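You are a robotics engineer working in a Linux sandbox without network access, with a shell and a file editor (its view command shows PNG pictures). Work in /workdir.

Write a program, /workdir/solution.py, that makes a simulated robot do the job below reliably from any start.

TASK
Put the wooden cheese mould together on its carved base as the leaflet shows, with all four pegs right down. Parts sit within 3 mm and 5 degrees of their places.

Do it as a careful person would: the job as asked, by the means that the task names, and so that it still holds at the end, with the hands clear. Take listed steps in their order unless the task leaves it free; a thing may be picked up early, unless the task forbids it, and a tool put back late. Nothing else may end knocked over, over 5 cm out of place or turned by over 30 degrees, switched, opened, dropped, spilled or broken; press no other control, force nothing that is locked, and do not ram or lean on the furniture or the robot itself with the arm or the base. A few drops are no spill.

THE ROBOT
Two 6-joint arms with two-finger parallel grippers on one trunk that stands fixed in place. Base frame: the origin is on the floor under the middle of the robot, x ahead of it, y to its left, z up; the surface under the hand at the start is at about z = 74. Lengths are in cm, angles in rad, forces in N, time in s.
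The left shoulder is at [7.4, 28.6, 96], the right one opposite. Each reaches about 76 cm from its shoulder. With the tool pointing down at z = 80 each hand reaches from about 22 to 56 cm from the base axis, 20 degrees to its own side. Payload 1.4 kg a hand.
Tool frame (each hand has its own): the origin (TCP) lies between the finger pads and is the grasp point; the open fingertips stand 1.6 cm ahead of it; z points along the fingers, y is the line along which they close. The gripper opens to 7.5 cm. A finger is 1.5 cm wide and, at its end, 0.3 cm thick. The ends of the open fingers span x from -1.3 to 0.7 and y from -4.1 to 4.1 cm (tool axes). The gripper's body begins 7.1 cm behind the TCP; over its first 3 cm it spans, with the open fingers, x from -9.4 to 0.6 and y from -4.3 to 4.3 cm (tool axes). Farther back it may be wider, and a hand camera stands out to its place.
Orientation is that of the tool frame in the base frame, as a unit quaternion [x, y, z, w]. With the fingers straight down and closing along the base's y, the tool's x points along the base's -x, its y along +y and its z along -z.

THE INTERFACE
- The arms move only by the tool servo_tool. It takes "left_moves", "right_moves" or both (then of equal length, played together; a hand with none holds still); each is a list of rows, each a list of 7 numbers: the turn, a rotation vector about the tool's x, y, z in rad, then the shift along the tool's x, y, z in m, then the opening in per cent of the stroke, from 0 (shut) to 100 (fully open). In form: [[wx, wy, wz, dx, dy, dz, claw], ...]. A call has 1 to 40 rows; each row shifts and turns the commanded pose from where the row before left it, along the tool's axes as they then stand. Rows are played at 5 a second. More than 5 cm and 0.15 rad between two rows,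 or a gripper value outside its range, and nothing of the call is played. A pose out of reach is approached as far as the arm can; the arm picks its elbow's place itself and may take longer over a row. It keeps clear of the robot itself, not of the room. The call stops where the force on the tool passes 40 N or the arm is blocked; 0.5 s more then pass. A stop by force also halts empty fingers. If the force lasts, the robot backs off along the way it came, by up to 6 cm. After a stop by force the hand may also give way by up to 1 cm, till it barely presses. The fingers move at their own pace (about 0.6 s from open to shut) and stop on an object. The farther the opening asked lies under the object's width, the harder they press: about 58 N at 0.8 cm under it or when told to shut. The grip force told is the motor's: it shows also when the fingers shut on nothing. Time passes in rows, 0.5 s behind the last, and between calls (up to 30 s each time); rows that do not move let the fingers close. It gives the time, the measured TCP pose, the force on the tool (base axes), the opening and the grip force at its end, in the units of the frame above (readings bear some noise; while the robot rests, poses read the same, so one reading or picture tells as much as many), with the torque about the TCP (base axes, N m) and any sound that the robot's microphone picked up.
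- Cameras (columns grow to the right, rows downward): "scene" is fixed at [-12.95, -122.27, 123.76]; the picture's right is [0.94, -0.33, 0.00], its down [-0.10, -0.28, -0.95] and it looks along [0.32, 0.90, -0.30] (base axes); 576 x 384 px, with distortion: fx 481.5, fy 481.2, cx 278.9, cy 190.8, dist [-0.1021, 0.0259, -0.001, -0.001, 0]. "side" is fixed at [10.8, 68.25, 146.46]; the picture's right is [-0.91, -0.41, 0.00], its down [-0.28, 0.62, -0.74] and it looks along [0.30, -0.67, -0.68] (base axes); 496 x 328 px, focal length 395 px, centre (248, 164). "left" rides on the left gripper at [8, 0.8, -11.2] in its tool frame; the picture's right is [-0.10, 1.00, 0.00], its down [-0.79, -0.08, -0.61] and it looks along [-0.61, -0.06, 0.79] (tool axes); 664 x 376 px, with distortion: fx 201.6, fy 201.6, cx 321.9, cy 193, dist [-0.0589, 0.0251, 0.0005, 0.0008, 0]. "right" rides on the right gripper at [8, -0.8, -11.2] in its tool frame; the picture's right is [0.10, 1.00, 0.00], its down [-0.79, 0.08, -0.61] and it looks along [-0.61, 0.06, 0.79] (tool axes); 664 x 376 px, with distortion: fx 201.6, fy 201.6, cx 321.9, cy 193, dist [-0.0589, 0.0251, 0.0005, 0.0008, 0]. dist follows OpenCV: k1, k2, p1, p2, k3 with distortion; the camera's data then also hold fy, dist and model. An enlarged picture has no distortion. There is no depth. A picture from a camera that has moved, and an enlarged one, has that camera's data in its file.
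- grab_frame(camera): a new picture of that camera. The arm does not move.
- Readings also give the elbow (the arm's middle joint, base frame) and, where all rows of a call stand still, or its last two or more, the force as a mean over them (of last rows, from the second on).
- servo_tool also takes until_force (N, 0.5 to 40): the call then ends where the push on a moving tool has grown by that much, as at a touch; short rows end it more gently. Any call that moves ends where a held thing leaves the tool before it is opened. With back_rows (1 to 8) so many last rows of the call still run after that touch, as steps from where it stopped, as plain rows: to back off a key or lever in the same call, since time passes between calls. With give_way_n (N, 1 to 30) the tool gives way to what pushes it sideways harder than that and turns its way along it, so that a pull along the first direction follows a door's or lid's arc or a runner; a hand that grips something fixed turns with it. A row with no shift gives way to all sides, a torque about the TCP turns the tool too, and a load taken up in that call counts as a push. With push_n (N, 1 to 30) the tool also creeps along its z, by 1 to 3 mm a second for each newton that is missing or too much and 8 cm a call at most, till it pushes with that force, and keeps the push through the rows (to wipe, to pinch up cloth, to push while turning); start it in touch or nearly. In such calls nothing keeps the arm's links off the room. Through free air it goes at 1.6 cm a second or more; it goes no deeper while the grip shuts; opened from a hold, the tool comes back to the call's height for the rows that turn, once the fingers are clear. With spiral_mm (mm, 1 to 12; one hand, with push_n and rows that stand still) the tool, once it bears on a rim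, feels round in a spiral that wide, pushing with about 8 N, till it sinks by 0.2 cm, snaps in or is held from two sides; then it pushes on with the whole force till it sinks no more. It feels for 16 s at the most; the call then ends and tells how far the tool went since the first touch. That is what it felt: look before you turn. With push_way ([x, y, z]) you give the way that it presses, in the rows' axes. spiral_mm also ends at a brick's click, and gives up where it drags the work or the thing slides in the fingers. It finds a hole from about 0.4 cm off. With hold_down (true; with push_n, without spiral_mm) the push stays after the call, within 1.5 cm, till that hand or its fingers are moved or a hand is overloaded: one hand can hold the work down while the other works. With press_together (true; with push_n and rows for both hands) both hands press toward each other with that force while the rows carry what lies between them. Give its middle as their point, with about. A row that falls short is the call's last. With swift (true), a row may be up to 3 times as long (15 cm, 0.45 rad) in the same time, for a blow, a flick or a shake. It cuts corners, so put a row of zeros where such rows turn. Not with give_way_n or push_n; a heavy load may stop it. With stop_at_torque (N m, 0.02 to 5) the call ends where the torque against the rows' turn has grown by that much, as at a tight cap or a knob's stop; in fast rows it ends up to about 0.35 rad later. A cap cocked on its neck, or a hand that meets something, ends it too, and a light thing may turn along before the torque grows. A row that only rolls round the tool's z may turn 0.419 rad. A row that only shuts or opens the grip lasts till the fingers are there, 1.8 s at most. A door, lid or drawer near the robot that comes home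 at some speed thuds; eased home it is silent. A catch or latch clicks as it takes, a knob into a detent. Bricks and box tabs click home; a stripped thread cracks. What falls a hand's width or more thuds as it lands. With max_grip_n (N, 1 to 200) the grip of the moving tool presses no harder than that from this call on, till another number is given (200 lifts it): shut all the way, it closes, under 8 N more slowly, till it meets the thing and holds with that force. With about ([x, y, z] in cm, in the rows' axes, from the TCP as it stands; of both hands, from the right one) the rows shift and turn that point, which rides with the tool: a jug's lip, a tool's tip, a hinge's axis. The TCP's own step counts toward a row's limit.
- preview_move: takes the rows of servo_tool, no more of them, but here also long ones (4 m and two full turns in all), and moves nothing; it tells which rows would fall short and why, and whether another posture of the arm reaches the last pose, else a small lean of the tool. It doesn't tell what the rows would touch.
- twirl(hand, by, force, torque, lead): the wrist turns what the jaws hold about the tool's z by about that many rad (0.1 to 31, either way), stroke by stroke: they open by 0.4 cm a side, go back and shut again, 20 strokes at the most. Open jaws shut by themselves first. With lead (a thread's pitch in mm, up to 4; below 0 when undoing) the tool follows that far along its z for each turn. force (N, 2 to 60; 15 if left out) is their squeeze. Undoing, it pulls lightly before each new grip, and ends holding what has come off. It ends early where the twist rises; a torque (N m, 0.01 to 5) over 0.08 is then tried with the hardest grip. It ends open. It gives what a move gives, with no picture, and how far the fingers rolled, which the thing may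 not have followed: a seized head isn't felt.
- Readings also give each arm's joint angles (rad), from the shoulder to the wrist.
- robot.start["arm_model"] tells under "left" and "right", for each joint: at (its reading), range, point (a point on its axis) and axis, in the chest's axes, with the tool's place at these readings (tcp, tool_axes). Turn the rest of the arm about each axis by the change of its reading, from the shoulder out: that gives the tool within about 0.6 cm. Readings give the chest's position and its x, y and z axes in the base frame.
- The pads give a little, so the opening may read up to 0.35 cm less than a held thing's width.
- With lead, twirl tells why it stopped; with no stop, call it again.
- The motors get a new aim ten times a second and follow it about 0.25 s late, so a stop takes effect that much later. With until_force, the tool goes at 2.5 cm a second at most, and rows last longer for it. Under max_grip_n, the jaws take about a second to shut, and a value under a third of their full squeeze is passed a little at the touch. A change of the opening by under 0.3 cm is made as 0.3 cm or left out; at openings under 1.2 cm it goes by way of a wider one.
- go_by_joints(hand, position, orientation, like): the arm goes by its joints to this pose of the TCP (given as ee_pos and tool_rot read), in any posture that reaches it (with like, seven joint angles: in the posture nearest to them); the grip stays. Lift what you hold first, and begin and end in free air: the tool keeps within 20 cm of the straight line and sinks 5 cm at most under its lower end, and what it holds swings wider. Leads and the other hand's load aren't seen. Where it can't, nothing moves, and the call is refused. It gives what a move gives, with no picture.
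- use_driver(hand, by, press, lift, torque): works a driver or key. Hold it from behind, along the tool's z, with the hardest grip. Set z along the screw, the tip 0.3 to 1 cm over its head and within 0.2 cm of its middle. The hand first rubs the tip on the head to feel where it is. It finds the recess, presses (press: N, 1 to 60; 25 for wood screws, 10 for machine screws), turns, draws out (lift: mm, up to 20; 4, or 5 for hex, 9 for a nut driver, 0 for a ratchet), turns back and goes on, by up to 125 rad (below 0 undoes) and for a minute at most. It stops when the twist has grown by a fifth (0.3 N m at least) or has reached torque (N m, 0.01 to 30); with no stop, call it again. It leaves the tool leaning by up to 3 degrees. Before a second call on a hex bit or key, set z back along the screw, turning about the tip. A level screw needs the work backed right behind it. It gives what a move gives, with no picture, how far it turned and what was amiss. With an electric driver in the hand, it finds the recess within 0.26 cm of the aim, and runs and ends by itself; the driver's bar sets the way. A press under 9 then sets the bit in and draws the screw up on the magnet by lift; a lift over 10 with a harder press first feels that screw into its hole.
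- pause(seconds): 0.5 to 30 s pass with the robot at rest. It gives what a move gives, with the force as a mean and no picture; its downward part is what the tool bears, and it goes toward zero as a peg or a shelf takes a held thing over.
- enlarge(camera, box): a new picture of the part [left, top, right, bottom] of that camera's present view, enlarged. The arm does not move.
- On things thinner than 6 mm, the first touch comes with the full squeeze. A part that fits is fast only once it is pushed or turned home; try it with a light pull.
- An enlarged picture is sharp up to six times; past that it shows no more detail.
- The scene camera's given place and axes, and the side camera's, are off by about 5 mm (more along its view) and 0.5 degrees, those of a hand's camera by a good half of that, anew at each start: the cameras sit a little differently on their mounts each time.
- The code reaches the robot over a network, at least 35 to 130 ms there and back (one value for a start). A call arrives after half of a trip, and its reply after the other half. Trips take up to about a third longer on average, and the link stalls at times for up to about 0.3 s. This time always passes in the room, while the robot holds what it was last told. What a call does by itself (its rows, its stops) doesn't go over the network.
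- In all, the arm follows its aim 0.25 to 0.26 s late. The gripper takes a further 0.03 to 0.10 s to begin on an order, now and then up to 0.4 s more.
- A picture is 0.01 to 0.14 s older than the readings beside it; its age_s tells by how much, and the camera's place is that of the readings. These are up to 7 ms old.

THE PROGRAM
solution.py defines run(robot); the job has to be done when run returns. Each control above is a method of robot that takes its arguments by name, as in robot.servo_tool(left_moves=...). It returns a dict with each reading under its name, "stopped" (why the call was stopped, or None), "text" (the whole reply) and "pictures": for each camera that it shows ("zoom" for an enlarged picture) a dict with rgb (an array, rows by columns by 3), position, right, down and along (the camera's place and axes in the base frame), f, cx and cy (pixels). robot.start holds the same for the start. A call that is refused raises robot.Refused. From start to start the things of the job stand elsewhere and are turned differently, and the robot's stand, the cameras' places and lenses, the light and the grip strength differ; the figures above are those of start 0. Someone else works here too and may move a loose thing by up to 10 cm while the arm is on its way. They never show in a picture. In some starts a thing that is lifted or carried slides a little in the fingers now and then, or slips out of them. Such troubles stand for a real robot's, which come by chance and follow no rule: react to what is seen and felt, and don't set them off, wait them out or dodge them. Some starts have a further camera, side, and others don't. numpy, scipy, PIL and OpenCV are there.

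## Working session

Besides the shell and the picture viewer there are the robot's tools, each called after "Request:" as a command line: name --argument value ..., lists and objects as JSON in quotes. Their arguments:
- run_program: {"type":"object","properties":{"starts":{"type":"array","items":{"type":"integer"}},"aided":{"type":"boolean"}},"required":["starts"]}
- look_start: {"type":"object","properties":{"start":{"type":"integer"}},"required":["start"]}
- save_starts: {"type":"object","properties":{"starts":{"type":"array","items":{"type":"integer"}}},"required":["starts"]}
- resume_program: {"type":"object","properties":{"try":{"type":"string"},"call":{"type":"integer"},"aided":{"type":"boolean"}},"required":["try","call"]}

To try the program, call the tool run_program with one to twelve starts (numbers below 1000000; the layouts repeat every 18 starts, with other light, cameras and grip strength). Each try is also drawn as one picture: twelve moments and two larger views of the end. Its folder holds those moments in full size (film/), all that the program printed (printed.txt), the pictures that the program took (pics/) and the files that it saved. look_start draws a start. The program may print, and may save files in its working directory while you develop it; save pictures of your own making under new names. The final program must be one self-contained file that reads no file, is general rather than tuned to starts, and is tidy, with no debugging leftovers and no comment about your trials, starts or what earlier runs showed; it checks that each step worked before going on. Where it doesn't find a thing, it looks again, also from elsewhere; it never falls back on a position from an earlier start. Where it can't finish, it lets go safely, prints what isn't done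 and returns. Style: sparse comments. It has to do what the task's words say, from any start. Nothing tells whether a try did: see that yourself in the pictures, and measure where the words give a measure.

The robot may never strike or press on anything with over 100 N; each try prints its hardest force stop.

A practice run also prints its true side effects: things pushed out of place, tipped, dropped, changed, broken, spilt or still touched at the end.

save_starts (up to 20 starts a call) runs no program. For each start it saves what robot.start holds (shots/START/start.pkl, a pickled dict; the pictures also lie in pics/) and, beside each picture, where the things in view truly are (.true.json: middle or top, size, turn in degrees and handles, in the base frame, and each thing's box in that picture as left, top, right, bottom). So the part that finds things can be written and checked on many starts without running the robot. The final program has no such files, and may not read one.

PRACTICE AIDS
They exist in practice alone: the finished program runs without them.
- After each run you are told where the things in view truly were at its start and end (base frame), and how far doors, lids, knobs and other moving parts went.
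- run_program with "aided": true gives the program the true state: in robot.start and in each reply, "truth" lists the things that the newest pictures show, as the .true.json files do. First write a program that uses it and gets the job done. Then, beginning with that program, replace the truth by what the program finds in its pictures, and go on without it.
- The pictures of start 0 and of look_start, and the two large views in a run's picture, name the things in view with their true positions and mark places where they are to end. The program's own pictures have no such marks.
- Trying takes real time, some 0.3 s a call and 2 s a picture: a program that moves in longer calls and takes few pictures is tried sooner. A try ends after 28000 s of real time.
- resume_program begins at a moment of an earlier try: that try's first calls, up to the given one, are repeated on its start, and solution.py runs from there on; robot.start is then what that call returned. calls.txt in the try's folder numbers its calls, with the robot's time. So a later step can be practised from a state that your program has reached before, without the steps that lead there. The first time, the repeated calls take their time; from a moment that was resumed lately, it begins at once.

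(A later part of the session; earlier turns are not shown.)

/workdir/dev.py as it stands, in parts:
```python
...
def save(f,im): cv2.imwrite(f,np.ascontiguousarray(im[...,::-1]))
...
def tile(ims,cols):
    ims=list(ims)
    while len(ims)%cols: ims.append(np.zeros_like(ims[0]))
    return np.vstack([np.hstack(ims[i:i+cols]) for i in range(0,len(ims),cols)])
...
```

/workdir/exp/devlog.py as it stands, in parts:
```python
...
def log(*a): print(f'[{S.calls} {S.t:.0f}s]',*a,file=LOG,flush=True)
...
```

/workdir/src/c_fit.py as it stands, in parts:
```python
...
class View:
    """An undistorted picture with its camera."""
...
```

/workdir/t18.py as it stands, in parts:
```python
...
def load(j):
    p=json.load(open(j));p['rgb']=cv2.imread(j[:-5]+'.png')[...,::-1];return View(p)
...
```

```bash
cd /workdir && cat src/e_world.py src/g_plan.py
```

```text
# ---------------------------------------------------------------- keeping track of things

# Shifts and turns in a thing's own axes: its play in a seat, and how much of a measured offset it keeps.
PLAY = {TENON: (0.4, 0.08, 0.08, 0.015, 0.008, 0.012), SLOTTED: (0.15, 0.4, 0.04, 0.02, 0.004, 0.03),
        PEG: (0.06, 0.06, 0.4, 0.02, 0.02, 0)}
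KEEPS = {TENON: (1, 0.5, 0.3, 0.3, 0.3, 0.5), SLOTTED: (0.5, 1, 0.3, 0.3, 0.3, 1), PEG: (0.5, 0.5, 1, 0.5, 0.5, 0)}
STRAYS = {TENON: grid((0, 2.5, 0.1), (2, 0.6, 0.3)), SLOTTED: grid((1, 2.5, 0.1), (5, 0.1, 0.025)), PEG: grid((2, 3.5, 0.15))}
SLIPS = grid((0, 1.2, 0.2), (2, 0.8, 0.2), (4, 0.25, 0.025))


class Bench:
    def __init__(self, robot):
        self.robot = robot
        self.arms = [Arm(robot, 'left'), Arm(robot, 'right')]
        self.things = []

    def all(self, shape, on=...):
        return [t for t in self.things if t.shape is shape and on in (..., t.on)]

    def scene(self, arm, C, anchor):
        """Items for a fit, those of self.things first, and their poses in the camera."""
        items = []
        for t in self.things:
            if t is arm.held:
                items.append(Item(t.shape, inv(arm.mount) @ arm.grip, arm.slack, rides=True, pivot=inv(arm.grip)[:3, 3]))
            elif t.on is anchor:
                items.append(Item(t.shape, anchor.T @ t.seat @ twist(t.stray * KEEPS[t.shape]), PLAY[t.shape]))
            else:
                items.append(Item(t.shape, t.T, used=t is anchor))
        return items + gripper_items(arm.mount, arm.gap) + [Item(STAND, np.eye(4), used=False)]

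    def guesses(self, arm, view, anchor, doubt):
        """Camera poses from which the anchor would look as in the picture, likeliest first."""
        C = arm.T @ arm.mount
        items = self.scene(arm, C, anchor)
        step = 0.1 + 0.1 * doubt
        moves = grid((0, doubt, step), (1, doubt, step), (2, 0.3 * doubt, 0.6), (5, 0.05 * doubt, step / 9))
        middle = shift(*anchor.pts.mean(0))
        reach = np.clip(0.9 * step * view.f / np.linalg.norm(C[:3, 3] - middle[:3, 3]), 2.5, 10)
        chosen = [k for k, item in enumerate(items) if item.used and not item.rides]
        score = scan(view, items, seen_from(C, items), chosen, inv(C) @ middle @ moves @ inv(middle) @ C, reach)
        score -= 0.02 * (moves[:, :2, 3] ** 2).sum(1) / doubt ** 2
        for _ in range(3):
            best = moves[score.argmax()]
            yield middle @ inv(best) @ inv(middle) @ C
            score[np.linalg.norm(moves[:, :2, 3] - best[:2, 3], axis=1) < 0.6] -= 1

    def match(self, arm, view, C, anchor, doubt):
        """Fits the anchor, what sits on it and what the hand holds; gives the share of edges found, camera and items."""
        items = self.scene(arm, C, anchor)
        slack = (0.5, 0.5, 0.1 + 0.3 * doubt, *[0.005 + 0.01 * doubt] * 2, 0.03)
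        windows = (max(10, int(view.f / 45)), 6, 4)
        C = fit(view, C, items, slack, shift(*(C @ inv(arm.mount))[:3, 3]), windows)
        poses, before, jumped = seen_from(C, items), [copy.copy(item) for item in items], []
        for k, (t, item) in enumerate(zip(self.things, items)):
            if item.used and t is not anchor and item.share < 0.9 and (arm.slack == LOOSE or not item.rides):
                moves = item.pivot @ (SLIPS if item.rides else STRAYS[t.shape]) @ inv(item.pivot)
                score = scan(view, items, poses, [k], poses[k] @ moves @ inv(poses[k]), max(3, view.f / 150))
                if score.max() > score[len(score) // 2] + 0.03:
                    item.T = item.T @ moves[score.argmax()]
                    jumped.append(k)
        if jumped:
            C = fit(view, C, items, slack, shift(*(C @ inv(arm.mount))[:3, 3]), windows)
            for k in jumped:
                if items[k].share < before[k].share + 0.06:
                    items[k] = before[k]
        fixed = [item for item in items if item.used and not item.rides]
        return sum(item.found for item in fixed) / (sum(item.seen for item in fixed) + 5), C, items

    def look(self, arm, anchor, doubt=0.6, region=None):
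        """Measures the anchor, what sits on it and what the hand holds; tells whether the anchor was found.
        A difference along the table moves the things; one in height or tilt is the arm's."""
        held = arm.held
        family = [t for t in self.things if t is not held and anchor in (t, t.on)]
        region = np.vstack([t.pts for t in family]) if region is None else region
        if held:
            region = np.vstack([region, apply(arm.T @ arm.grip, held.shape.pts)])
        view = arm.picture(around(region, 0.8 + 0.8 * doubt))
        fits = []
        for C in self.guesses(arm, view, anchor, doubt):
            fits.append(self.match(arm, view, C, anchor, doubt))
            if fits[-1][0] > 0.85:
                break
        share, C, items = max(fits, key=lambda f: f[0])
        if share < 0.6:
            return False
        tool = C @ inv(arm.mount)
        along = flat(*arm.T[:2, 3], 0, -offset(arm.T, tool)[5]) @ shift(*-tool[:2, 3])
        arm.correct(along @ tool)
        for t, item in zip(self.things, items):
            if item.used:
                t.share = item.share * (item.seen > 6)
                if t is held:
                    arm.grip = arm.mount @ item.T if t.share > 0.6 else arm.grip
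                    t.T = arm.T @ arm.grip
                else:
                    t.T = along @ (item.T if t.share > 0.6 else t.T)
        return True

    def calibrate(self, arm):
        """Finds where the fingers truly are in their camera's view."""
        view = arm.picture(apply(arm.T, box((-4, 1.5), (-5.2, 5.2), (-2, 2.5))))
        fingers = [Item(FINGERS[s], shift(y=s * arm.gap / 2), (0, 0.05, 0, 0, 0, 0)) for s in (-1, 1)]
        mount = fit(view, arm.mount, fingers, (0.3, 0.3, 0.3, 0.003, 0.003, 0.003), arm.mount, (24, 12, 6, 4))
        if min(f.share for f in fingers) > 0.4:
            arm.mount = mount

    def travel(self, arm, goal):
        """Up, over and down to the goal, above everything on the table."""
        body = np.vstack([gripper_points(arm.gap)] + ([apply(arm.grip, arm.held.shape.pts)] if arm.held else []))
        floor = max([81.5] + [t.pts[:, 2].max() for t in self.things if t is not arm.held]) + 2.8

        def raised(T):
            pts = apply(T, body)
            return shift(z=max(0, (np.interp(pts[:, 0], (18, 22), (max(floor, 88), floor)) - pts[:, 2]).max())) @ T

        A, B = raised(arm.T), raised(goal)
        path = arm.stretch(arm.T, A, 2) + [raised(T) for T in arm.stretch(A, B, 4, True)] + arm.stretch(B, goal, 2)
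        arm.follow([arm.angles(T) for T in path])

    def park(self, arm):
        goal = flat(24, 44 * arm.side, 97, 0.6 * arm.side) @ DOWN
        if np.linalg.norm(arm.T[:3, 3] - goal[:3, 3]) > 4:
            self.travel(arm, goal)


# ---------------------------------------------------------------- planning

def holds(places, tilts):
    """Tool poses in a part's frame, and the risk in each."""
    ways = [(p, tilt) for p in places for tilt in tilts]
    return (np.array([shift(*p) @ DOWN @ turn(y=-tilt * DEG) @ shift(z=-0.7) for p, tilt in ways]),
            np.array([0.05 * p[0] ** 2 + 2 * (p[2] - places[0][2]) + ((tilt - 5) / 25) ** 2 for p, tilt in ways]))


def spins(n):
    return np.array([turn(z=2 * np.pi * k / n) for k in range(n)])


TILTS = range(-20, 36, 5)
WALL_HOLDS = holds([(x, 0, z) for x in (-3, -1.5, 0, 1.5, 3) for z in (4.3, 5.1)], TILTS)
HOLDS = {TENON: WALL_HOLDS, SLOTTED: WALL_HOLDS, PEG: holds([(0, 0, 6.35)], TILTS),
         BASE: holds([(x, s * 7.07, DECK + 0.75) for x in (-3.6, 0, 3.6) for s in (-1, 1)], range(-5, 36, 5))}
SPINS = {TENON: spins(2), SLOTTED: spins(2), PEG: spins(24), BASE: spins(2)}
OPENING = {TENON: 3.2, SLOTTED: 3.2, PEG: 2.9, BASE: 2.0}
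GRIPPED = {TENON: 1.55, SLOTTED: 1.55, PEG: 1.58, BASE: 0.68}
# A standing wall may be taken askew: it rights itself between the closing fingers.
SKEWS = np.array([0, -12, 12, -24, 24]) * DEG

SEATS = {TENON: [shift(0, s * SEAT, DECK) for s in (-1, 1)],
         SLOTTED: [flat(s * 5.8, 0, DECK, -s * np.pi / 2) for s in (-1, 1)],
         PEG: [shift(s * HOLE_X, u * SEAT, DECK + WALL_H - PEG_SHAFT) for s in (-1, 1) for u in (-1, 1)]}
APPROACH = {TENON: [shift(), shift(z=2.5)], SLOTTED: [shift(), shift(0, 4.8, 1)], PEG: [shift(z=0.5), shift(z=4.5)]}
HOPELESS = 40.0


def shortfall(room, enough, least):
    return 5 * (np.maximum(enough - room, 0) / (enough - least)) ** 2 + HOPELESS * (room < least)


def reach_risk(side, tools):
    return shortfall(leeway(side, tools).min(0), 4.0, 0.8)


def crowd_risk(tools, gap, things):
    near = [t for t in things if np.linalg.norm(tools[..., :2, 3] - t.T[:2, 3], axis=-1).min() < 28]
    return shortfall(clearance(tools, gap, near).min(0), 1.0, 0.2)


def stand_risk(tools, gap):
    if tools[..., 0, 3].min() > 33:
        return 0.0
    return shortfall(clearance(tools, gap, ROBOT).min(0), 2.6, 0.0)


@functools.lru_cache(None)
def seat_ways(shape, k):
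    """Tool poses (step, spin, hold) in the base's frame for filling a seat, and their risk amid the other parts."""
    seat = SEATS[shape][k]
    tools = (seat @ np.array(APPROACH[shape]))[:, None, None] @ SPINS[shape][:, None] @ HOLDS[shape][0]
    stages = list(SEATS)[:list(SEATS).index(shape) + 1]
    others = [Thing(kind, T) for kind in stages for T in SEATS[kind] if T is not seat]
    risk = crowd_risk(tools, OPENING[shape], others) + HOLDS[shape][1]
    if shape is PEG:
        outward = np.sign(seat[0, 3]) * ((tools[1] @ shift(8, 0, -11.2))[..., 0, 3] - seat[0, 3])
        risk = risk + np.interp(outward, (-3, 0), (2.5, 0)) + (np.minimum(TILTS, 0) / 8) ** 2
    return tools, risk


def put_risk(side, base, shape, k, things):
    tools, risk = seat_ways(shape, k)
    tools = base @ tools
    risk = risk + reach_risk(side, tools) + stand_risk(tools, OPENING[shape])
    return risk + crowd_risk(tools, OPENING[shape], things) if things else risk


def pick_ways(side, part, things):
    """Poses in which the fingers may meet the part, and the risk (way, hold) in each."""
    skews = SKEWS[:1] if part.shape in (PEG, BASE) else SKEWS
    poses = np.array([part.T @ shift(z=5) @ turn(x=a) @ shift(z=-5) @ S for a in skews for S in SPINS[part.shape]])
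    tools = np.array([poses, poses @ shift(z=3)])[:, :, None] @ HOLDS[part.shape][0]
    gap = OPENING[part.shape]
    risk = reach_risk(side, tools) + stand_risk(tools, gap) + crowd_risk(tools, gap, [t for t in things if t is not part])
    return poses, risk + np.repeat(6 * np.abs(skews), len(SPINS[part.shape]))[:, None]


def matchings(risk):
    """The least total risk of giving each part (row) a seat (column), and that choice of seats."""
    rows = range(len(risk))
    return min((sum(risk[i][k] for i, k in zip(rows, order)), order) for order in itertools.permutations(range(len(risk[0])), len(risk)))


def footprint(thing):
    (x0, y0, _), (x1, y1, _) = thing.shape.pts.min(0), thing.shape.pts.max(0)
    t = np.linspace(0, 1, 13)
    xs, ys = x0 + t * (x1 - x0), y0 + t * (y1 - y0)
    return apply(thing.T, np.vstack([box(xs, (y0, y1), (1,)), box((x0, x1), ys, (1,))]))


def better_place(things, base):
    """Where to draw the base so that the arms reach every seat: (its poses on the way, side, hold), or None to leave it."""
    loose = [t for t in things if t is not base]
    picks = {side: {t: pick_ways(side, t, things)[1].min(0) for t in loose if t.shape in SEATS} for side in (1, -1)}

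    def job_risk(T):
        total = 0.0
        for shape, seats in SEATS.items():
            puts = {side: [put_risk(side, T, shape, k, ()).min(0) for k in range(len(seats))] for side in picks}
            total += matchings([[min((picks[side][t] + puts[side][k]).min() for side in picks) for k in range(len(seats))]
                                for t in loose if t.shape is shape])[0]
        return total

    def route(move, haste):
        """Poses on the way; with haste the turn comes before the shift."""
        return [moved(base.T, np.r_[move[:2] * s ** haste, 0, 0, 0, move[2] * (1 - (1 - s) ** haste)]) for s in np.arange(1, 9) / 8]

    rims = np.vstack([footprint(t) for t in loose if not t.on])
    grabs = {side: pick_ways(side, base, things)[1] + HOLDS[BASE][1] for side in picks}
    best, choice = job_risk(base.T) - 6, None
    moves = box(np.arange(-15, 2, 1.5), np.arange(-12, 13, 2), np.arange(-72, 73, 12) * DEG)
    efforts = 0.3 * np.hypot(moves[:, 0], moves[:, 1]) + 3 * np.abs(moves[:, 2])
    for effort, move in zip(np.sort(efforts), moves[np.argsort(efforts)]):
        if effort + 4 > best:
            break
        room, path = max(((distance(rims, [Thing(BASE, T) for T in path]), path) for path in (route(move, 1), route(move, 2.5))),
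                         key=lambda way: way[0])
        if room < 0.5 or apply(path[-1], BASE.pts)[:, 0].min() < max(rims[:, 0].min(), 23):
            continue
        risk = effort + 2 * max(2.5 - room, 0) + job_risk(path[-1])
        if risk < best:
            tools = np.array(path[1::2])[:, None, None] @ SPINS[BASE][:, None] @ HOLDS[BASE][0]
            crowd = crowd_risk(tools, OPENING[BASE], loose) + stand_risk(tools, OPENING[BASE])
            for side, grab in grabs.items():
                both = risk + 0.5 * (grab + crowd + reach_risk(side, tools))
                if both.min() < best:
                    spin, hold = np.unravel_index(both.argmin(), both.shape)
                    best, choice = both.min(), (path, side, SPINS[BASE][spin] @ HOLDS[BASE][0][hold])
    return choice
```

```bash
cd /workdir && cat src/h_job.py
```

```text
# ---------------------------------------------------------------- the job

class Job(Bench):
    @property
    def base(self):
        return self.all(BASE)[0]

    def see(self, arm, anchor, doubt=0.6, region=None):
        if not (self.look(arm, anchor, doubt, region) or self.look(arm, anchor, doubt + 2)):
            raise Trouble(f'the {anchor.name} is not where it was')

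    def grasp(self, arm, part, way, hold):
        """Closes the fingers on a part; `way` is the pose, in its own frame, in which they are to meet it."""
        def goal(up):
            return part.T @ way @ shift(z=up) @ hold

        anchor, fine = part.on or part, 0.13 if part.shape is PEG else 0.22
        self.park(self.arms[arm.side > 0])
        if abs(arm.gap - OPENING[part.shape]) > 0.2:
            arm.set_claw(OPENING[part.shape])
        self.travel(arm, goal(5.5))
        self.see(arm, anchor, 2.2)
        hover = 2.2 if part.shape in (PEG, BASE) else 3.2
        arm.slide(goal(hover), pace=1.0)
        self.see(arm, anchor)
        arm.settle(goal(hover), (0, 0, 1), (0.3, 0.25, 0.4, 0.035, 0.035, 0.035), goal(0), tries=5)
        arm.slide(goal(0), pace=0.8)
        arm.settle(goal(0), (0, 0, 1), (1.2 * fine, fine, fine, 0.025, 0.03, 0.025), goal(0), tries=5)
        miss = inv(arm.T) @ goal(0)
        arm.set_claw(0)
        if not GRIPPED[part.shape] - 0.35 < arm.gap < GRIPPED[part.shape] + 0.35:
            raise Trouble(f'the {arm.name} hand missed the {part.name}')
        arm.grip = twist(np.r_[miss[:3, 3], rotv(miss)] * (1, 0, 1, 0, 1, 0)) @ inv(hold)
        arm.held, arm.slack, part.on, part.T = part, LOOSE, None, arm.T @ arm.grip

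    def release(self, arm, on=None, seat=None):
        part, arm.held = arm.held, None
        part.T, part.on, part.seat = arm.T @ arm.grip, on, seat
        if not on:
            part.T = flat(*part.T[:2, 3], TABLE_Z, yaw_of(part.T))
        arm.set_claw(OPENING[part.shape])
        arm.slide(shift(z=4) @ arm.T, pace=0.8)
        self.see(arm, on or part, 0.6 if on else 1.5)

    def draw_base(self, path, side, hold):
        """Pinches a rail of the base and slides it along the path."""
        arm, base = self.arms[side < 0], self.base
        moves = [offset(base.T, T) for T in path]
        self.grasp(arm, base, np.eye(4), hold)
        goals = [moved(shift(z=0.1) @ base.T, move) @ inv(arm.grip) for move in moves]
        arm.slide(*goals, pace=1.0)
        aim = goals[-1]
        for _ in range(3):
            miss = offset(arm.T @ arm.grip, goals[-1] @ arm.grip) * (1, 1, 0, 0, 0, 1)
            if np.linalg.norm(miss) > 0.6 or abs(miss[5]) > 0.05:
                aim = moved(aim @ arm.grip, miss) @ inv(arm.grip)
                arm.slide(aim, pace=0.6)
        arm.relax()
        self.release(arm)

    def put_tenon(self, arm, seat):
        """Leaning a little, the wall is drawn across the groove till its lower edge catches in it."""
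        base, wall = self.base, arm.held

        def goal(across, up, lean=4 * DEG):
            return base.T @ seat @ shift(0, across, up) @ turn(x=lean) @ inv(arm.grip)

        def stray():
            return (inv(base.T @ seat) @ arm.T @ arm.grip)[:3, 3]

        self.travel(arm, goal(0, 3))
        self.see(arm, base, 2.2)
        for start in (0.15, 0.25, 0.1, 0.35, 0.0):
            arm.slide(goal(start, 1.2), pace=0.8)
            self.see(arm, base)
            arm.settle(goal(start, 0.6), arm.grip[:3, 3], (0.15, 0.08, 0.25, 0.015, 0.015, 0.008), base.T, 0.35)
            arm.sink(stray()[2] - 0.35)
            for across in (-0.3, -0.7, -1.1, -1.6):
                if stray()[2] > 0.3:
                    arm.slide(goal(across, -0.05), pace=0.25)
            arm.relax()
            self.see(arm, base)
            if stray()[2] < 0.4:
                arm.slide(goal(0, -0.1, 0), pace=0.3)
                arm.press(goal(0, 0, 0), -4 * UP, arm.grip[:3, 3])
                arm.relax()
                self.see(arm, base)
                if stray()[2] < 0.2:
                    return self.release(arm, base, seat)
        raise Trouble(f'a {wall.name} does not go into its groove')

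    def tips(self, seat):
        """The ends of the tenons that a slotted wall passes over, in its seat's frame."""
        ends = np.array([apply(inv(self.base.T @ seat) @ t.T, ((-9, 0, 3), (9, 0, 3))) for t in self.all(TENON, self.base)])
        return ends[range(2), ends[..., 1].argmax(1)]

    def put_slotted(self, arm, seat, way):
        """Sets the wall down on the base, before the tenons."""
        base = self.base

        def goal(out, up):
            tips = self.tips(seat)
            return base.T @ seat @ shift(tips[:, 0].mean(), tips[:, 1].max() + THICK / 2 + out, up) @ way @ inv(arm.grip)

        self.travel(arm, goal(1.4, 3))
        self.see(arm, base, 2.2)
        arm.slide(goal(0.8, 0.9), pace=0.6)
        self.see(arm, base)
        arm.settle(goal(0.5, 0), apply(arm.grip, (0, 0, 3)), (0.1, 0.15, 0.2, 0.02, 0.015, 0.012), base.T @ seat, 0.45)
        arm.sink((inv(base.T @ seat) @ arm.T @ arm.grip)[2, 3] + 0.2)
        self.see(arm, base)
        self.regrip(arm)
        self.push_home(arm, seat, way)

    def regrip(self, arm):
        """Lets the held wall settle flat on the base, and takes it again as it stands."""
        base, wall = self.base, arm.held
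        T = inv(base.T) @ arm.T @ arm.grip
        arm.held, wall.on, wall.seat = None, base, flat(*T[:2, 3], DECK, yaw_of(T))
        wall.T = base.T @ wall.seat
        arm.set_claw(THICK + 0.7)
        arm.set_claw(0)
        self.see(arm, base)
        arm.held, arm.grip, arm.slack, wall.on = wall, inv(arm.T) @ wall.T, FIRM, None

    def push_home(self, arm, seat, way):
        """Slides the held wall along the base, over the tenons and up to their shoulders."""
        base = self.base

        def slots():
            return apply(inv(base.T @ seat) @ arm.T @ arm.grip @ inv(way), ((-SEAT, 0, 3), (SEAT, 0, 3)))

        def goal(out):
            return base.T @ seat @ shift(0.7 * self.tips(seat)[:, 0].mean(), out, 0) @ way @ inv(arm.grip)

        def push(out, force):
            arm.slide(goal(out), pace=0.3, force=-force * (base.T @ seat)[:3, 1] - 1.5 * UP)

        def lack():
            """How far the wall has still to go till it is over the ends of both tenons."""
            return slots()[:, 1].max() - THICK / 2 - self.tips(seat)[:, 1].min() + 0.55

        for attempt in range(7):
            if lack() < 0:
                break
            for _ in range(3):
                aim = goal(slots()[:, 1].mean()), apply(arm.grip, (0, 0, 3)), (0.08, 0.25, 0.3, 0.03, 0.02, 0.02), base.T @ seat
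                if arm.settle(*aim, tries=0):
                    break
                arm.settle(*aim, tries=3, free=False)
                self.see(arm, base)
            if slots()[:, 2].max() > 3.07 or attempt:
                self.regrip(arm)
            before, drag = self.tips(seat)[:, 1], 0.8
            for _ in range(4):
                out = slots()[:, 1].mean() - min(lack() + 0.15, 1.2)
                push(out, drag)
                self.see(arm, base)
                drag += np.clip(slots()[:, 1].mean() - out, -0.3, 0.8)
                if lack() < 0 or (before - self.tips(seat)[:, 1]).max() > 0.25:
                    break
        else:
            raise Trouble('a slotted wall does not go over the tenons')
        for force in (1.3, 2, 3, 4, 5.5):
            push(-0.1, force)
            arm.relax()
            self.see(arm, base)
            if slots()[:, 1].max() < 0.06:
                break
        self.release(arm, base, seat @ way)

    def put_peg(self, arm, seat, way):
        base = self.base
        wall = min(self.all(TENON, base), key=lambda t: np.linalg.norm(t.T[:3, 3] - (base.T @ seat)[:3, 3]))
        end = np.sign((inv(wall.T) @ base.T @ seat)[0, 3])
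        hole, top, bottom = (end * HOLE_X, 0, TENON_TOP), (end * 3.8, 0, WALL_H), (end * HOLE_X, 0, WALL_H - PEG_SHAFT)

        def place(spot):
            return flat(*apply(wall.T, spot)[:2], base.T[2, 3] + DECK + spot[2], yaw_of(base.T @ way))

        def goal(spot, up=0.0):
            return shift(z=up) @ place(spot) @ inv(arm.grip)

        def over(spot):
            return (arm.T @ arm.grip)[2, 3] - place(spot)[2, 3]

        def aside():
            return np.linalg.norm(((arm.T @ arm.grip) - place(hole))[:2, 3])

        def look(slack=FIRM):
            arm.slack = slack
            self.see(arm, base, 0.5, apply(place(hole), box((-3, 3), (-3, 3), (-2, 2))))

        def bear(force):
            arm.press(shift(z=-0.3) @ arm.T, -force * UP, arm.grip[:3, 3])

        def lift(spot):
            for _ in range(4):
                if over(spot) < 0.6:
                    arm.sink(over(spot) - 1)

        def gauge():
            """Stands the peg on the wall's top: that tells how far off its tip is along the line of sight."""
            arm.slide(shift(z=max(1.5 - over(top), 0)) @ arm.T, goal(top, 1.5), pace=0.6)
            look(LOOSE)
            arm.settle(goal(top), arm.grip[:3, 3], (0.25, 0.2, 0.3, 0.025, 0.025, 0.1), base.T, 0.8)
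            arm.sink(over(top) + 0.3)
            for _ in range(3):
                before = over(top)
                bear(3)
                if before - over(top) < 0.3:
                    break
            arm.relax()
            look()
            sight = (arm.T @ arm.grip - arm.T @ arm.mount)[:3, 3]
            arm.grip = inv(arm.T) @ shift(*sight / sight[2] * -over(top)) @ arm.T @ arm.grip
            look(STANDING)
            lift(top)
            arm.slide(goal(hole, 3), goal(hole, 0.8), pace=0.5)

        def enter():
            for _ in range(4):
                look()
                aim = goal(hole), arm.grip[:3, 3], (0.08, 0.08, 0.15, 0.025, 0.025, 0.1), base.T, 0.4
                if arm.settle(*aim, tries=0):
                    break
                arm.settle(*aim, tries=5)
            arm.sink(over(hole) + 0.8)
            bear(4)
            for force in (7, 12):
                bear(force)
                arm.relax()
                look()
                if not -0.45 < over(hole) < -0.22:
                    break
            return over(hole) < -0.33 and aside() < 0.4

        self.travel(arm, goal(top, 3))
        self.see(arm, base, 2.2)
        for attempt in range(8):
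            if attempt % 2 == 0:
                gauge()
            if enter():
                break
            lift(hole)
        else:
            raise Trouble('a peg does not find its hole')
        force, left = 10, over(bottom)
        while force < 33:
            before = over(bottom)
            arm.press(goal(bottom, max(before - 0.6, 0)), -force * UP, arm.grip[:3, 3])
            if over(bottom) < -0.012 * force or before - over(bottom) < 0.3 or aside() > 0.7:
                arm.relax()
                look()
                if aside() > 0.5:
                    raise Trouble('a peg has left its hole')
                if over(bottom) < 0.12 or left - 0.06 < over(bottom) < 0.3:
                    break
                left = over(bottom)
            force += 4 * (before - over(bottom) < 0.8)
        arm.relax()
        self.release(arm, base, inv(base.T) @ place(bottom))

    def fill(self, shape, free):
        """Takes one loose part of this shape to one of the free seats."""
        base = self.base
        parts = [t for t in self.all(shape) if t.on is not base]
        options = {}
        for part, arm in itertools.product(parts, self.arms):
            poses, pick = pick_ways(arm.side, part, self.things)
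            others = [t for t in self.things if base not in (t, t.on) and t is not part]
            for k in free:
                put = put_risk(arm.side, base.T, shape, k, others)
                risk = pick.min(0) + put.min(0)
                h = risk.argmin()
                options.setdefault((part, k), []).append(
                    (risk[h], arm, inv(part.T) @ poses[pick[:, h].argmin()], HOLDS[shape][0][h], SPINS[shape][put[:, h].argmin()]))
        best = {key: min(ways, key=lambda way: way[0]) for key, ways in options.items()}
        order = matchings([[best[part, k][0] for k in free] for part in parts])[1]
        part, k = max(((part, free[i]) for part, i in zip(parts, order)), key=lambda key: best[key][0])
        self.move(part, SEATS[shape][k], *best[part, k])

    def move(self, part, seat, risk, arm, way, hold, spin):
        self.grasp(arm, part, way, hold)
        arm.slide(shift(z=3.5) @ arm.T, pace=0.6)
        if part.shape is TENON:
            self.put_tenon(arm, seat @ spin)
        elif part.shape is SLOTTED:
            self.put_slotted(arm, seat, spin)
        else:
            self.put_peg(arm, seat, spin)

    def free_seats(self, shape):
        taken = [t.seat[:2, 3] for t in self.all(shape, self.base)]
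        return [k for k, T in enumerate(SEATS[shape]) if all(np.linalg.norm(T[:2, 3] - p) > 3 for p in taken)]

    def build(self):
        if not self.all(TENON, self.base) and (move := better_place(self.things, self.base)):
            self.draw_base(*move)
        for shape in SEATS:
            while free := self.free_seats(shape):
                self.fill(shape, free)
        for arm in self.arms:
            self.park(arm)
```

```bash
cd /workdir && cat exp/devlog.py exp/e10.py mk.sh lg.sh dev.py t18.py mont2.py
```

```text
import pickle,time,builtins,traceback,copy,base64
np.set_printoptions(precision=2,suppress=True,linewidth=200,floatmode='fixed')
LOG=open('log.txt','w')
class S: n=0;calls=0;t=0;pic=0;truth=None;last=None;call0=0
def log(*a): print(f'[{S.calls} {S.t:.0f}s]',*a,file=LOG,flush=True)
def six(T): return np.r_[T[:3,3],rotv(T)/DEG]
def six_flat(T):
    y=yaw_of(T);return np.r_[T[:3,3],rotv(turn(z=-y)@T)[:2]/DEG,y/DEG]
def draw(view,C,items):
    im=view.rgb.copy()
    X,own,uv,n,kind,step,dark,w=outline(view,items,seen_from(C,items))
    if len(X)<1: return im
    off,suit=edge_candidates(view,uv,n,kind,step,dark,4)
    good=(suit*(np.abs(off)<1.6)).max(1)>0.15
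    for p,g in zip(uv,good): cv2.circle(im,tuple(np.round(p*8).astype(int)),7,(0,255,0) if g else (255,0,255),-1,cv2.LINE_AA,3)
    return im
class Spy:
    def __init__(s,robot): s._r=robot;s.start=robot.start;s.Refused=robot.Refused
    def __getattr__(s,k):
        f=getattr(s._r,k)
        def g(**kw):
            r=f(**kw);S.calls+=1;S.t=r.get('t',S.t);S.reply=r
            if r.get('truth'): S.truth=r['truth']
            if r.get('stopped'): log('STOPPED',r['stopped'],'|',r['text'][:300].replace('\n',' '))
            elif 'out of reach' in r.get('text',''): log('SHORT',[l for l in r['text'].splitlines() if 'reach' in l])
            elif 'sound' in r.get('text','') or 'hear' in r.get('text',''): log('TEXT',[l for l in r['text'].splitlines() if 'sound' in l or 'hear' in l])
            return r
        return g
def wrapm(cls,name,after=None,before=None):
    if not hasattr(cls,name): return
    f=getattr(cls,name)
    def g(self,*a,**k):
        if before: before(self,*a,**k)
        r=f(self,*a,**k)
        if after: after(self,r,*a,**k)
        return r
    setattr(cls,name,g)
def dump(job):
    ix={t:i for i,t in enumerate(job.things)}
    return dict(things=[(t.name,t.T,ix.get(t.on),t.seat) for t in job.things],calls=S.calls,
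        arms=[{**{k:copy.deepcopy(v) for k,v in vars(a).items() if k not in ('robot','lens','held')},'held':ix.get(a.held)} for a in job.arms])
def restore(job,st):
    sh={v:k for k,v in NAMES.items()}
    job.things=[Thing(sh[n],T,None,seat) for n,T,on,seat in st['things']]
    for t,(n,T,on,seat) in zip(job.things,st['things']): t.on=None if on is None else job.things[on]
    for a,d in zip(job.arms,st['arms']):
        vars(a).update(d);a.held=None if d['held'] is None else job.things[d['held']]
STATES=open('states.pkl','wb')
def keep(job,tag): pickle.dump((tag,dump(job)),STATES);STATES.flush()
def before_look(self,arm,anchor,doubt=0.6,region=None):
    S.last=None;keep(self,('look',arm.name,self.things.index(anchor),doubt,region))
def after_match(self,r,arm,view,*a):
    if S.last is None or r[0]>S.last[0]: S.last=(*r,view)
wrapm(Bench,'match',after_match)
def true_rel(anchor):
    tr=[t for t in S.truth or [] if t['name'] in SH]
    b=[t for t in tr if SH[t['name']] is anchor.shape]
    if not b: return []
    B=tpose(min(b,key=lambda t:np.linalg.norm(t['centre'][:2]-anchor.T[:2,3])))
    if abs(wrap(yaw_of(B)-yaw_of(anchor.T)))>1.57: B=B@turn(z=np.pi)
    return [(SH[t['name']],apply(inv(B),t['centre']),t['tilt']) for t in tr]
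def after_look(self,r,arm,anchor,*a,**k):
    share,C,items,view=S.last;S.pic+=1
    im=draw(view,C,items);cv2.putText(im,f'call {S.calls}',(5,370),0,.5,(255,255,0))
    cv2.imwrite(f'fit{S.calls:03d}.jpg',im[...,::-1],[1,88])
    e=arm.error
    log('look',arm.name,anchor.name,'%.2f'%share,six_flat(anchor.T)[[0,1,5]],'err',e[2:3],e[3:5]/DEG,'f',int(view.f),'' if r else 'FAILED')
    tr=true_rel(anchor)
    for t in self.things:
        if t is arm.held or (t.on is anchor and anchor.shape is BASE):
            T=inv(anchor.T)@t.T;mid=apply(T,(0,0,t.shape.pts[:,2].max()/2))
            c=[p for s,p,_ in tr if s is t.shape]
            d=min(c,key=lambda p:np.linalg.norm(p-mid))-mid if c else ''
            log('      ','HELD' if t is arm.held else '    ',t.name[:5],'%.2f'%t.share,six_flat(T),'true-est',d,*(('grip',six(inv(arm.grip))[:3]) if t is arm.held else ()))
wrapm(Bench,'look',after_look,before_look)
wrapm(Bench,'calibrate',lambda self,r,arm:log('cal',arm.name,arm.mount[:3,3]))
def bs(self,*a,**k): S.n=S.calls
def af(self,r,goal,point=(0,0,0),*a,**k):
    if S.calls>S.n: m=offset(self.T@shift(*point),goal@shift(*point));log('   settle',r,S.calls-S.n,m[:3],m[3:]/DEG)
wrapm(Arm,'settle',af,bs)
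def asl(self,r,*g,**k): m=offset(self.T,g[-1]);log('   slide miss',m[:3],m[3:]/DEG,'F',S.reply[self.name+'_force'])
wrapm(Arm,'slide',asl)
def bsk(self,*d): S.T0=self.T
wrapm(Arm,'sink',lambda self,r,d:log('   sink %.2f'%d,offset(S.T0,self.T)[:3],'F',S.reply[self.name+'_force']),bsk)
wrapm(Arm,'press',lambda self,r,g,f,p:log('   press',f,'moved',offset(S.T0@shift(*p),self.T@shift(*p))[:3],'F',S.reply[self.name+'_force']),bsk)
wrapm(Arm,'set_claw',lambda self,r,w,**k:log('   claw',w,self.gap))
def bmove(self,part,seat,risk,arm,way,hold,spin):
    keep(self,('move',));log('MOVE',part.name,part.T[:2,3],'seat',seat[:2,3],'risk %.1f'%risk,arm.name,'skew %.0f'%(np.arccos(min(way[2,2],1))/DEG),'hold',hold[:3,3],'tilt %.0f'%(np.arcsin(hold[0,2])/DEG),'yaw %.0f'%(yaw_of(self.base.T@seat@spin)/DEG))
wrapm(Job,'move',None,bmove)
wrapm(Job,'draw_base',None,lambda self,path,side,hold:log('DRAW',offset(self.base.T,path[-1]),side,six(hold)))
for _n in ('put_tenon','put_slotted','put_peg','push_home','release','regrip'):
    wrapm(Job,_n,None,lambda self,*a,_n=_n,**k:(keep(self,(_n,)),log('>>',_n)))
def tpose(t):
    return flat(t['centre'][0],t['centre'][1],t['foot_top_z'][0],(t['yaw']+(90 if t['name']=='slotted wall' else 0))*DEG)
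SH={'carved mould base':BASE,'tenon wall':TENON,'slotted wall':SLOTTED,'mould peg':PEG,'peg block':BLOCK}
def from_truth(job,truth):
    job.things=[Thing(SH[t['name']],tpose(t)) for t in truth if t['name'] in SH]
    block=job.all(BLOCK)[0]
    for p in job.all(PEG):
        x=min(BLOCK_HOLES,key=lambda x:np.linalg.norm(apply(block.T,(x,0,0))-p.T[:3,3]))
        p.on,p.seat=block,shift(x,0,0.5);p.T=block.T@p.seat
def fresh_start(robot):
    pics={};tr={}
    for c in ('scene','left','right'):
        r=robot.grab_frame(camera=c);pics.update(r['pictures'])
        for t in r.get('truth') or []: tr[(t['name'],tuple(t['centre']))]=t
    st=dict(robot.pause(seconds=0.5));st['pictures']=pics;st['truth']=list(tr.values())
    robot.start=st
def verdict(job):
    tr={}
    for c in ('scene','left','right'):
        for t in job.robot.grab_frame(camera=c).get('truth') or []: tr[(t['name'],tuple(t['centre']))]=t
    S.truth=list(tr.values());o=[]
    for s,p,tilt in true_rel(job.base):
        if s in SEATS: o.append('%s%.2f'%(NAMES[s][0],min(np.linalg.norm(apply(T,(0,0,s.pts[:,2].max()/2))-p) for T in SEATS[s])))
    return ' '.join(sorted(o))
def run(robot):
    job=Job(Spy(robot));from_truth(job,robot.start['truth'])
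    for a in job.arms: job.calibrate(a)
    try: job.build()
    except Trouble as e: print('TROUBLE',e,S.calls);log('TROUBLE',e)
    print(verdict(job))
#!/bin/bash
cd /workdir; cat src/*.py "$@" > solution.py; python3 -c "import ast;ast.parse(open('solution.py').read())"
#!/bin/bash
# lg.sh run from to [grep -v pattern]
awk -v a=$2 -v b=$3 '{n=substr($1,2)+0; if(n>=a&&n<=b) print}' runs/$1/log.txt | grep -v "${4:-zzzz}" | sed -E 's/^\[([0-9]+) [0-9]+s\]/\1/; s/ +/ /g; s/\[ /[/g; s/true-est/d/; s/-0\.00/0/g; s/0\.00/0/g' | cut -c1-${W:-135}
import pickle,sys,json,glob
exec(open('/workdir/src/a_base.py').read())
exec(open('/workdir/exp/common.py').read())
from scipy.optimize import least_squares
from scipy.ndimage import map_coordinates
def proj(p,Xc): return np.c_[Xc[:,0]/Xc[:,2]*p['f']+p['cx'],Xc[:,1]/Xc[:,2]*p['f']+p['cy']]
def pnp(p,X,uv):
    K=np.array([[p['f'],0,p['cx']],[0,p['f'],p['cy']],[0,0,1]])
    ok,r,t=cv2.solvePnP(np.array(X,float),np.array(uv,float),K,None,flags=cv2.SOLVEPNP_SQPNP)
    r,t=cv2.solvePnPRefineLM(np.array(X,float),np.array(uv,float),K,None,r,t)
    return pose(rotm(r),t.ravel())
def rect(p,T,o,ax,ay,ru,rv,s=50):
    u=np.arange(ru[0],ru[1],1/s);v=np.arange(rv[1],rv[0],-1/s)
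    U,V=np.meshgrid(u,v)
    X=np.array(o)+U.reshape(-1,1)*np.array(ax)+V.reshape(-1,1)*np.array(ay)
    uv=proj(p,apply(T,X)).astype(np.float32)
    im=cv2.remap(np.ascontiguousarray(p['rgb']),uv[:,0].reshape(U.shape),uv[:,1].reshape(U.shape),cv2.INTER_CUBIC)
    for a in range(int(np.ceil(ru[0])),int(ru[1])+1):
        x=int(round((a-ru[0])*s));cv2.line(im,(x,0),(x,12),(0,0,255),1);cv2.putText(im,str(a),(x+2,24),0,.4,(0,0,255))
    for a in range(int(np.ceil(rv[0])),int(rv[1])+1):
        y=int(round((rv[1]-a)*s));cv2.line(im,(0,y),(12,y),(0,0,255),1);cv2.putText(im,str(a),(14,y+4),0,.4,(0,0,255))
    return im
def save(f,im): cv2.imwrite(f,np.ascontiguousarray(im[...,::-1]))
def start(s): return pickle.load(open(f'/workdir/shots/{s}/start.pkl','rb'))
def ray(p,uv):
    K=np.array([[p['f'],0,p['cx']],[0,p.get('fy',p['f']),p['cy']],[0,0,1]])
    n=cv2.undistortPoints(np.array([[uv]],float),K,np.array(p.get('dist',[0]*5),float))[0,0]
    C=campose(p);d=C[:3,:3]@np.r_[n,1];return C[:3,3],d/np.linalg.norm(d)
def tri(rays):
    A=sum(np.eye(3)-np.outer(d,d) for o,d in rays);b=sum((np.eye(3)-np.outer(d,d))@o for o,d in rays)
    return np.linalg.solve(A,b)
def truth(s):
    th={}
    for f in glob.glob(f'/workdir/shots/{s}/pics/*.true.json'):
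        for t in json.load(open(f))['things']: th[(t['name'],tuple(t['centre']))]=t
    return [t for k,t in sorted(th.items())]
for _f in ('b_shapes','c_fit'): exec(open(f'/workdir/src/{_f}.py').read())
def draw(view,C,items,scale=1):
    im=cv2.resize(view.rgb,None,fx=scale,fy=scale,interpolation=cv2.INTER_CUBIC)
    poses=[it.T if it.rides else inv(C)@it.T for it in items]
    X,own,uv,n,kind,step,dark,w=outline(view,items,poses)
    if len(X)<1: return im
    off,suit=edge_candidates(view,uv,n,kind,step,dark,4)
    good=(suit*(np.abs(off)<1.6)).max(1)>0.15
    for p,g in zip(uv,good): cv2.circle(im,tuple(np.round(((p+.5)*scale-.5)*8).astype(int)),8,(0,255,0) if g else (255,0,255),-1,cv2.LINE_AA,3)
    return im
def tile(ims,cols):
    ims=list(ims)
    while len(ims)%cols: ims.append(np.zeros_like(ims[0]))
    return np.vstack([np.hstack(ims[i:i+cols]) for i in range(0,len(ims),cols)])
def tpose(t):
    y=t['yaw']+(90 if t['name']=='slotted wall' else 0)
    return flat(t['centre'][0],t['centre'][1],t['foot_top_z'][0],y*DEG)
SH={'carved mould base':BASE,'tenon wall':TENON,'slotted wall':SLOTTED,'mould peg':PEG,'peg block':BLOCK}
for _f in ("d_arm","e_world","g_plan"): exec(open(f'/workdir/src/{_f}.py').read())
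np.set_printoptions(precision=2,suppress=True,linewidth=200)
def things_of(truth):
    th=[Thing(SH[t['name']],tpose(t)) for t in truth if t['name'] in SH]
    block=[t for t in th if t.shape is BLOCK][0]
    for p in th:
        if p.shape is PEG: p.on=block;p.seat=inv(block.T)@p.T
    return th
from dev import *
np.set_printoptions(precision=2,suppress=True,linewidth=200,floatmode='fixed')
def load(j):
    p=json.load(open(j));p['rgb']=cv2.imread(j[:-5]+'.png')[...,::-1];return View(p)
def cal(view,mount,gap,slack=0.05):
    def fingers(): return [Item(FINGERS[s], shift(y=s * gap / 2), (0, slack, 0, 0, 0, 0)) for s in (-1, 1)]
    items=fingers();moves=grid((0,0.8,0.1),(1,0.8,0.1),(2,0.9,0.3))
    score=scan(view,items,seen_from(mount,items),[0,1],moves,6)
    m=mount@inv(moves[score.argmax()])
    m=fit(view,m,items,(0.3,0.3,0.3,0.003,0.003,0.003),m,(12,8,6,4))
    return m,items,score.max()
ims=[]
if __name__=='__main__':
  for s in (1,2,3,4,6,7,8,9,10,11,15,33):
    run=f'runs/034_start{s}';o=[]
    for k,name in enumerate(('left','right')):
        v=load(f'{run}/pics/00{k+1}_zoom.json');C=load(f'{run}/pics/000_{name}.json').C
        nominal=pose(np.array([[-0.1,1,0],[-0.79,-0.08,-0.61],[-0.61,-0.06,0.79]]).T*([[1,1,1],[1,1,1],[1,1,1]] if k==0 else [[-1,1,1],[1,-1,-1],[1,1,1]]),(8,0.8*(1-2*k),-11.2))
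        st=start(s%18);T=pose(Rot.from_quat(st[name+'_tool_rot']).as_matrix(),st[name+'_ee_pos'])
        m0=inv(T)@View(st['pictures'][name]).C
        m,items,sc=cal(v,m0,7.5)
        o+=[m[:3,3],'%.2f'%sc,np.array([i.share for i in items]),np.array([items[1].T[1,3]-items[0].T[1,3]])]
        if s in (2,6,8,9): ims.append(cv2.resize(draw(v,m,items),(520,295)))
    print(s,*o);print('      ',' '.join(l.split('cal')[1].strip() for l in open(run+'/log.txt') if ' cal ' in l))
  save('v/a.png',tile(ims,2+1))
import sys,glob
from PIL import Image,ImageDraw
def mont(files,out,cols=3,w=560):
    ims=[Image.open(f).convert('RGB') for f in files]
    h=int(w*ims[0].size[1]/ims[0].size[0])
    M=Image.new('RGB',(w*cols,h*((len(ims)+cols-1)//cols)))
    for i,(im,f) in enumerate(zip(ims,files)):
        im=im.resize((w,h));ImageDraw.Draw(im).text((3,3),f.split('/')[-1],fill='yellow')
        M.paste(im,((i%cols)*w,(i//cols)*h))
    M.save(out)
if __name__=='__main__':
    mont(sys.argv[4:],sys.argv[1],int(sys.argv[2]),int(sys.argv[3]))
```

View /workdir/start0/pics/000_side.png

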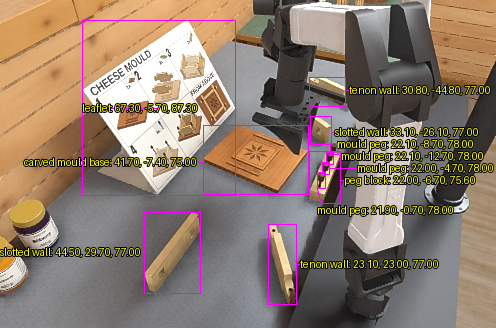

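```bash
cd /workdir && ls runs | tail -20 && ls runs/034_start3 | grep -v '^fit' && ls runs/034_start3/film && nproc && free -g
```

```text
032_start15
032_start3
033_start0
033_start13
033_start15
033_start3
033_start5
033_start7
034_start1
034_start10
034_start11
034_start15
034_start2
034_start3
034_start33
034_start4
034_start6
034_start7
034_start8
034_start9
calls.txt
film
film.png
log.txt
pics
printed.txt
solution.py
states.pkl
00_0s.png
01_30s.png
02_55s.png
03_81s.png
04_108s.png
05_137s.png
06_184s.png
07_237s.png
08_296s.png
09_373s.png
10_461s.png
11_516s.png
2
               total        used        free      shared  buff/cache   available
Mem:               3           0           3           0           0           3
Swap:              0           0           0
```

```bash
cd /workdir && cat > t22.py <<'E'
from dev import *
L=pickle.load(open('runs/018_start0/log.pkl','rb'))
print(type(L),len(L))
for e in L[:30]:
    print({k:(type(v).__name__ if not isinstance(v,(str,int,float)) else v) for k,v in e.items()} if isinstance(e,dict) else [type(x).__name__ if not isinstance(x,(str,int,float)) else x for x in e])
E
python3 t22.py | cut -c1-400; ls runs/018_start0 runs/018_start0/pics | head -40
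```

```text
<class 'list'> 8
{'kind': 'wide', 'h': 'right', 'pic': 'dict', 'T': 'ndarray', 'gap': 7.5, 'truth': 'list'}
{'kind': 'fingers', 'h': 'right', 'pic': 'dict', 'T': 'ndarray', 'gap': 7.5, 'mount': 'ndarray'}
{'kind': 'wide', 'h': 'right', 'pic': 'dict', 'T': 'ndarray', 'gap': 7.5, 'truth': 'list'}
{'kind': 'wide', 'h': 'right', 'pic': 'dict', 'T': 'ndarray', 'gap': 7.5, 'truth': 'list'}
{'kind': 'wide', 'h': 'left', 'pic': 'dict', 'T': 'ndarray', 'gap': 7.5, 'truth': 'list'}
{'kind': 'fingers', 'h': 'left', 'pic': 'dict', 'T': 'ndarray', 'gap': 7.5, 'mount': 'ndarray'}
{'kind': 'wide', 'h': 'left', 'pic': 'dict', 'T': 'ndarray', 'gap': 7.5, 'truth': 'list'}
{'kind': 'wide', 'h': 'left', 'pic': 'dict', 'T': 'ndarray', 'gap': 7.5, 'truth': 'list'}
runs/018_start0:
calls.txt
film
film.png
log.pkl
log.txt
pics
printed.txt
solution.py

runs/018_start0/pics:
000_left.json
000_left.png
000_right.json
000_right.png
000_scene.json
000_scene.png
000_side.json
000_side.png
004_right.json
004_right.png
005_zoom.json
005_zoom.png
008_right.json
008_right.png
011_right.json
011_right.png
015_left.json
015_left.png
016_zoom.json
016_zoom.png
019_left.json
019_left.png
022_left.json
022_left.png
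```

```bash
cd /workdir && cat > t22.py <<'E'
from dev import *
ims=[]
for s in (0,2,4,9):
    L=[e for e in pickle.load(open(f'runs/018_start{s}/log.pkl','rb')) if e['kind']=='wide']
    for e in L[:3] if s in (0,4) else L[3:]:
        ims.append(View(e['pic']).rgb)
save('v/a.png',tile(ims,3))
E
python3 t22.py
```

```text
(no output)
```

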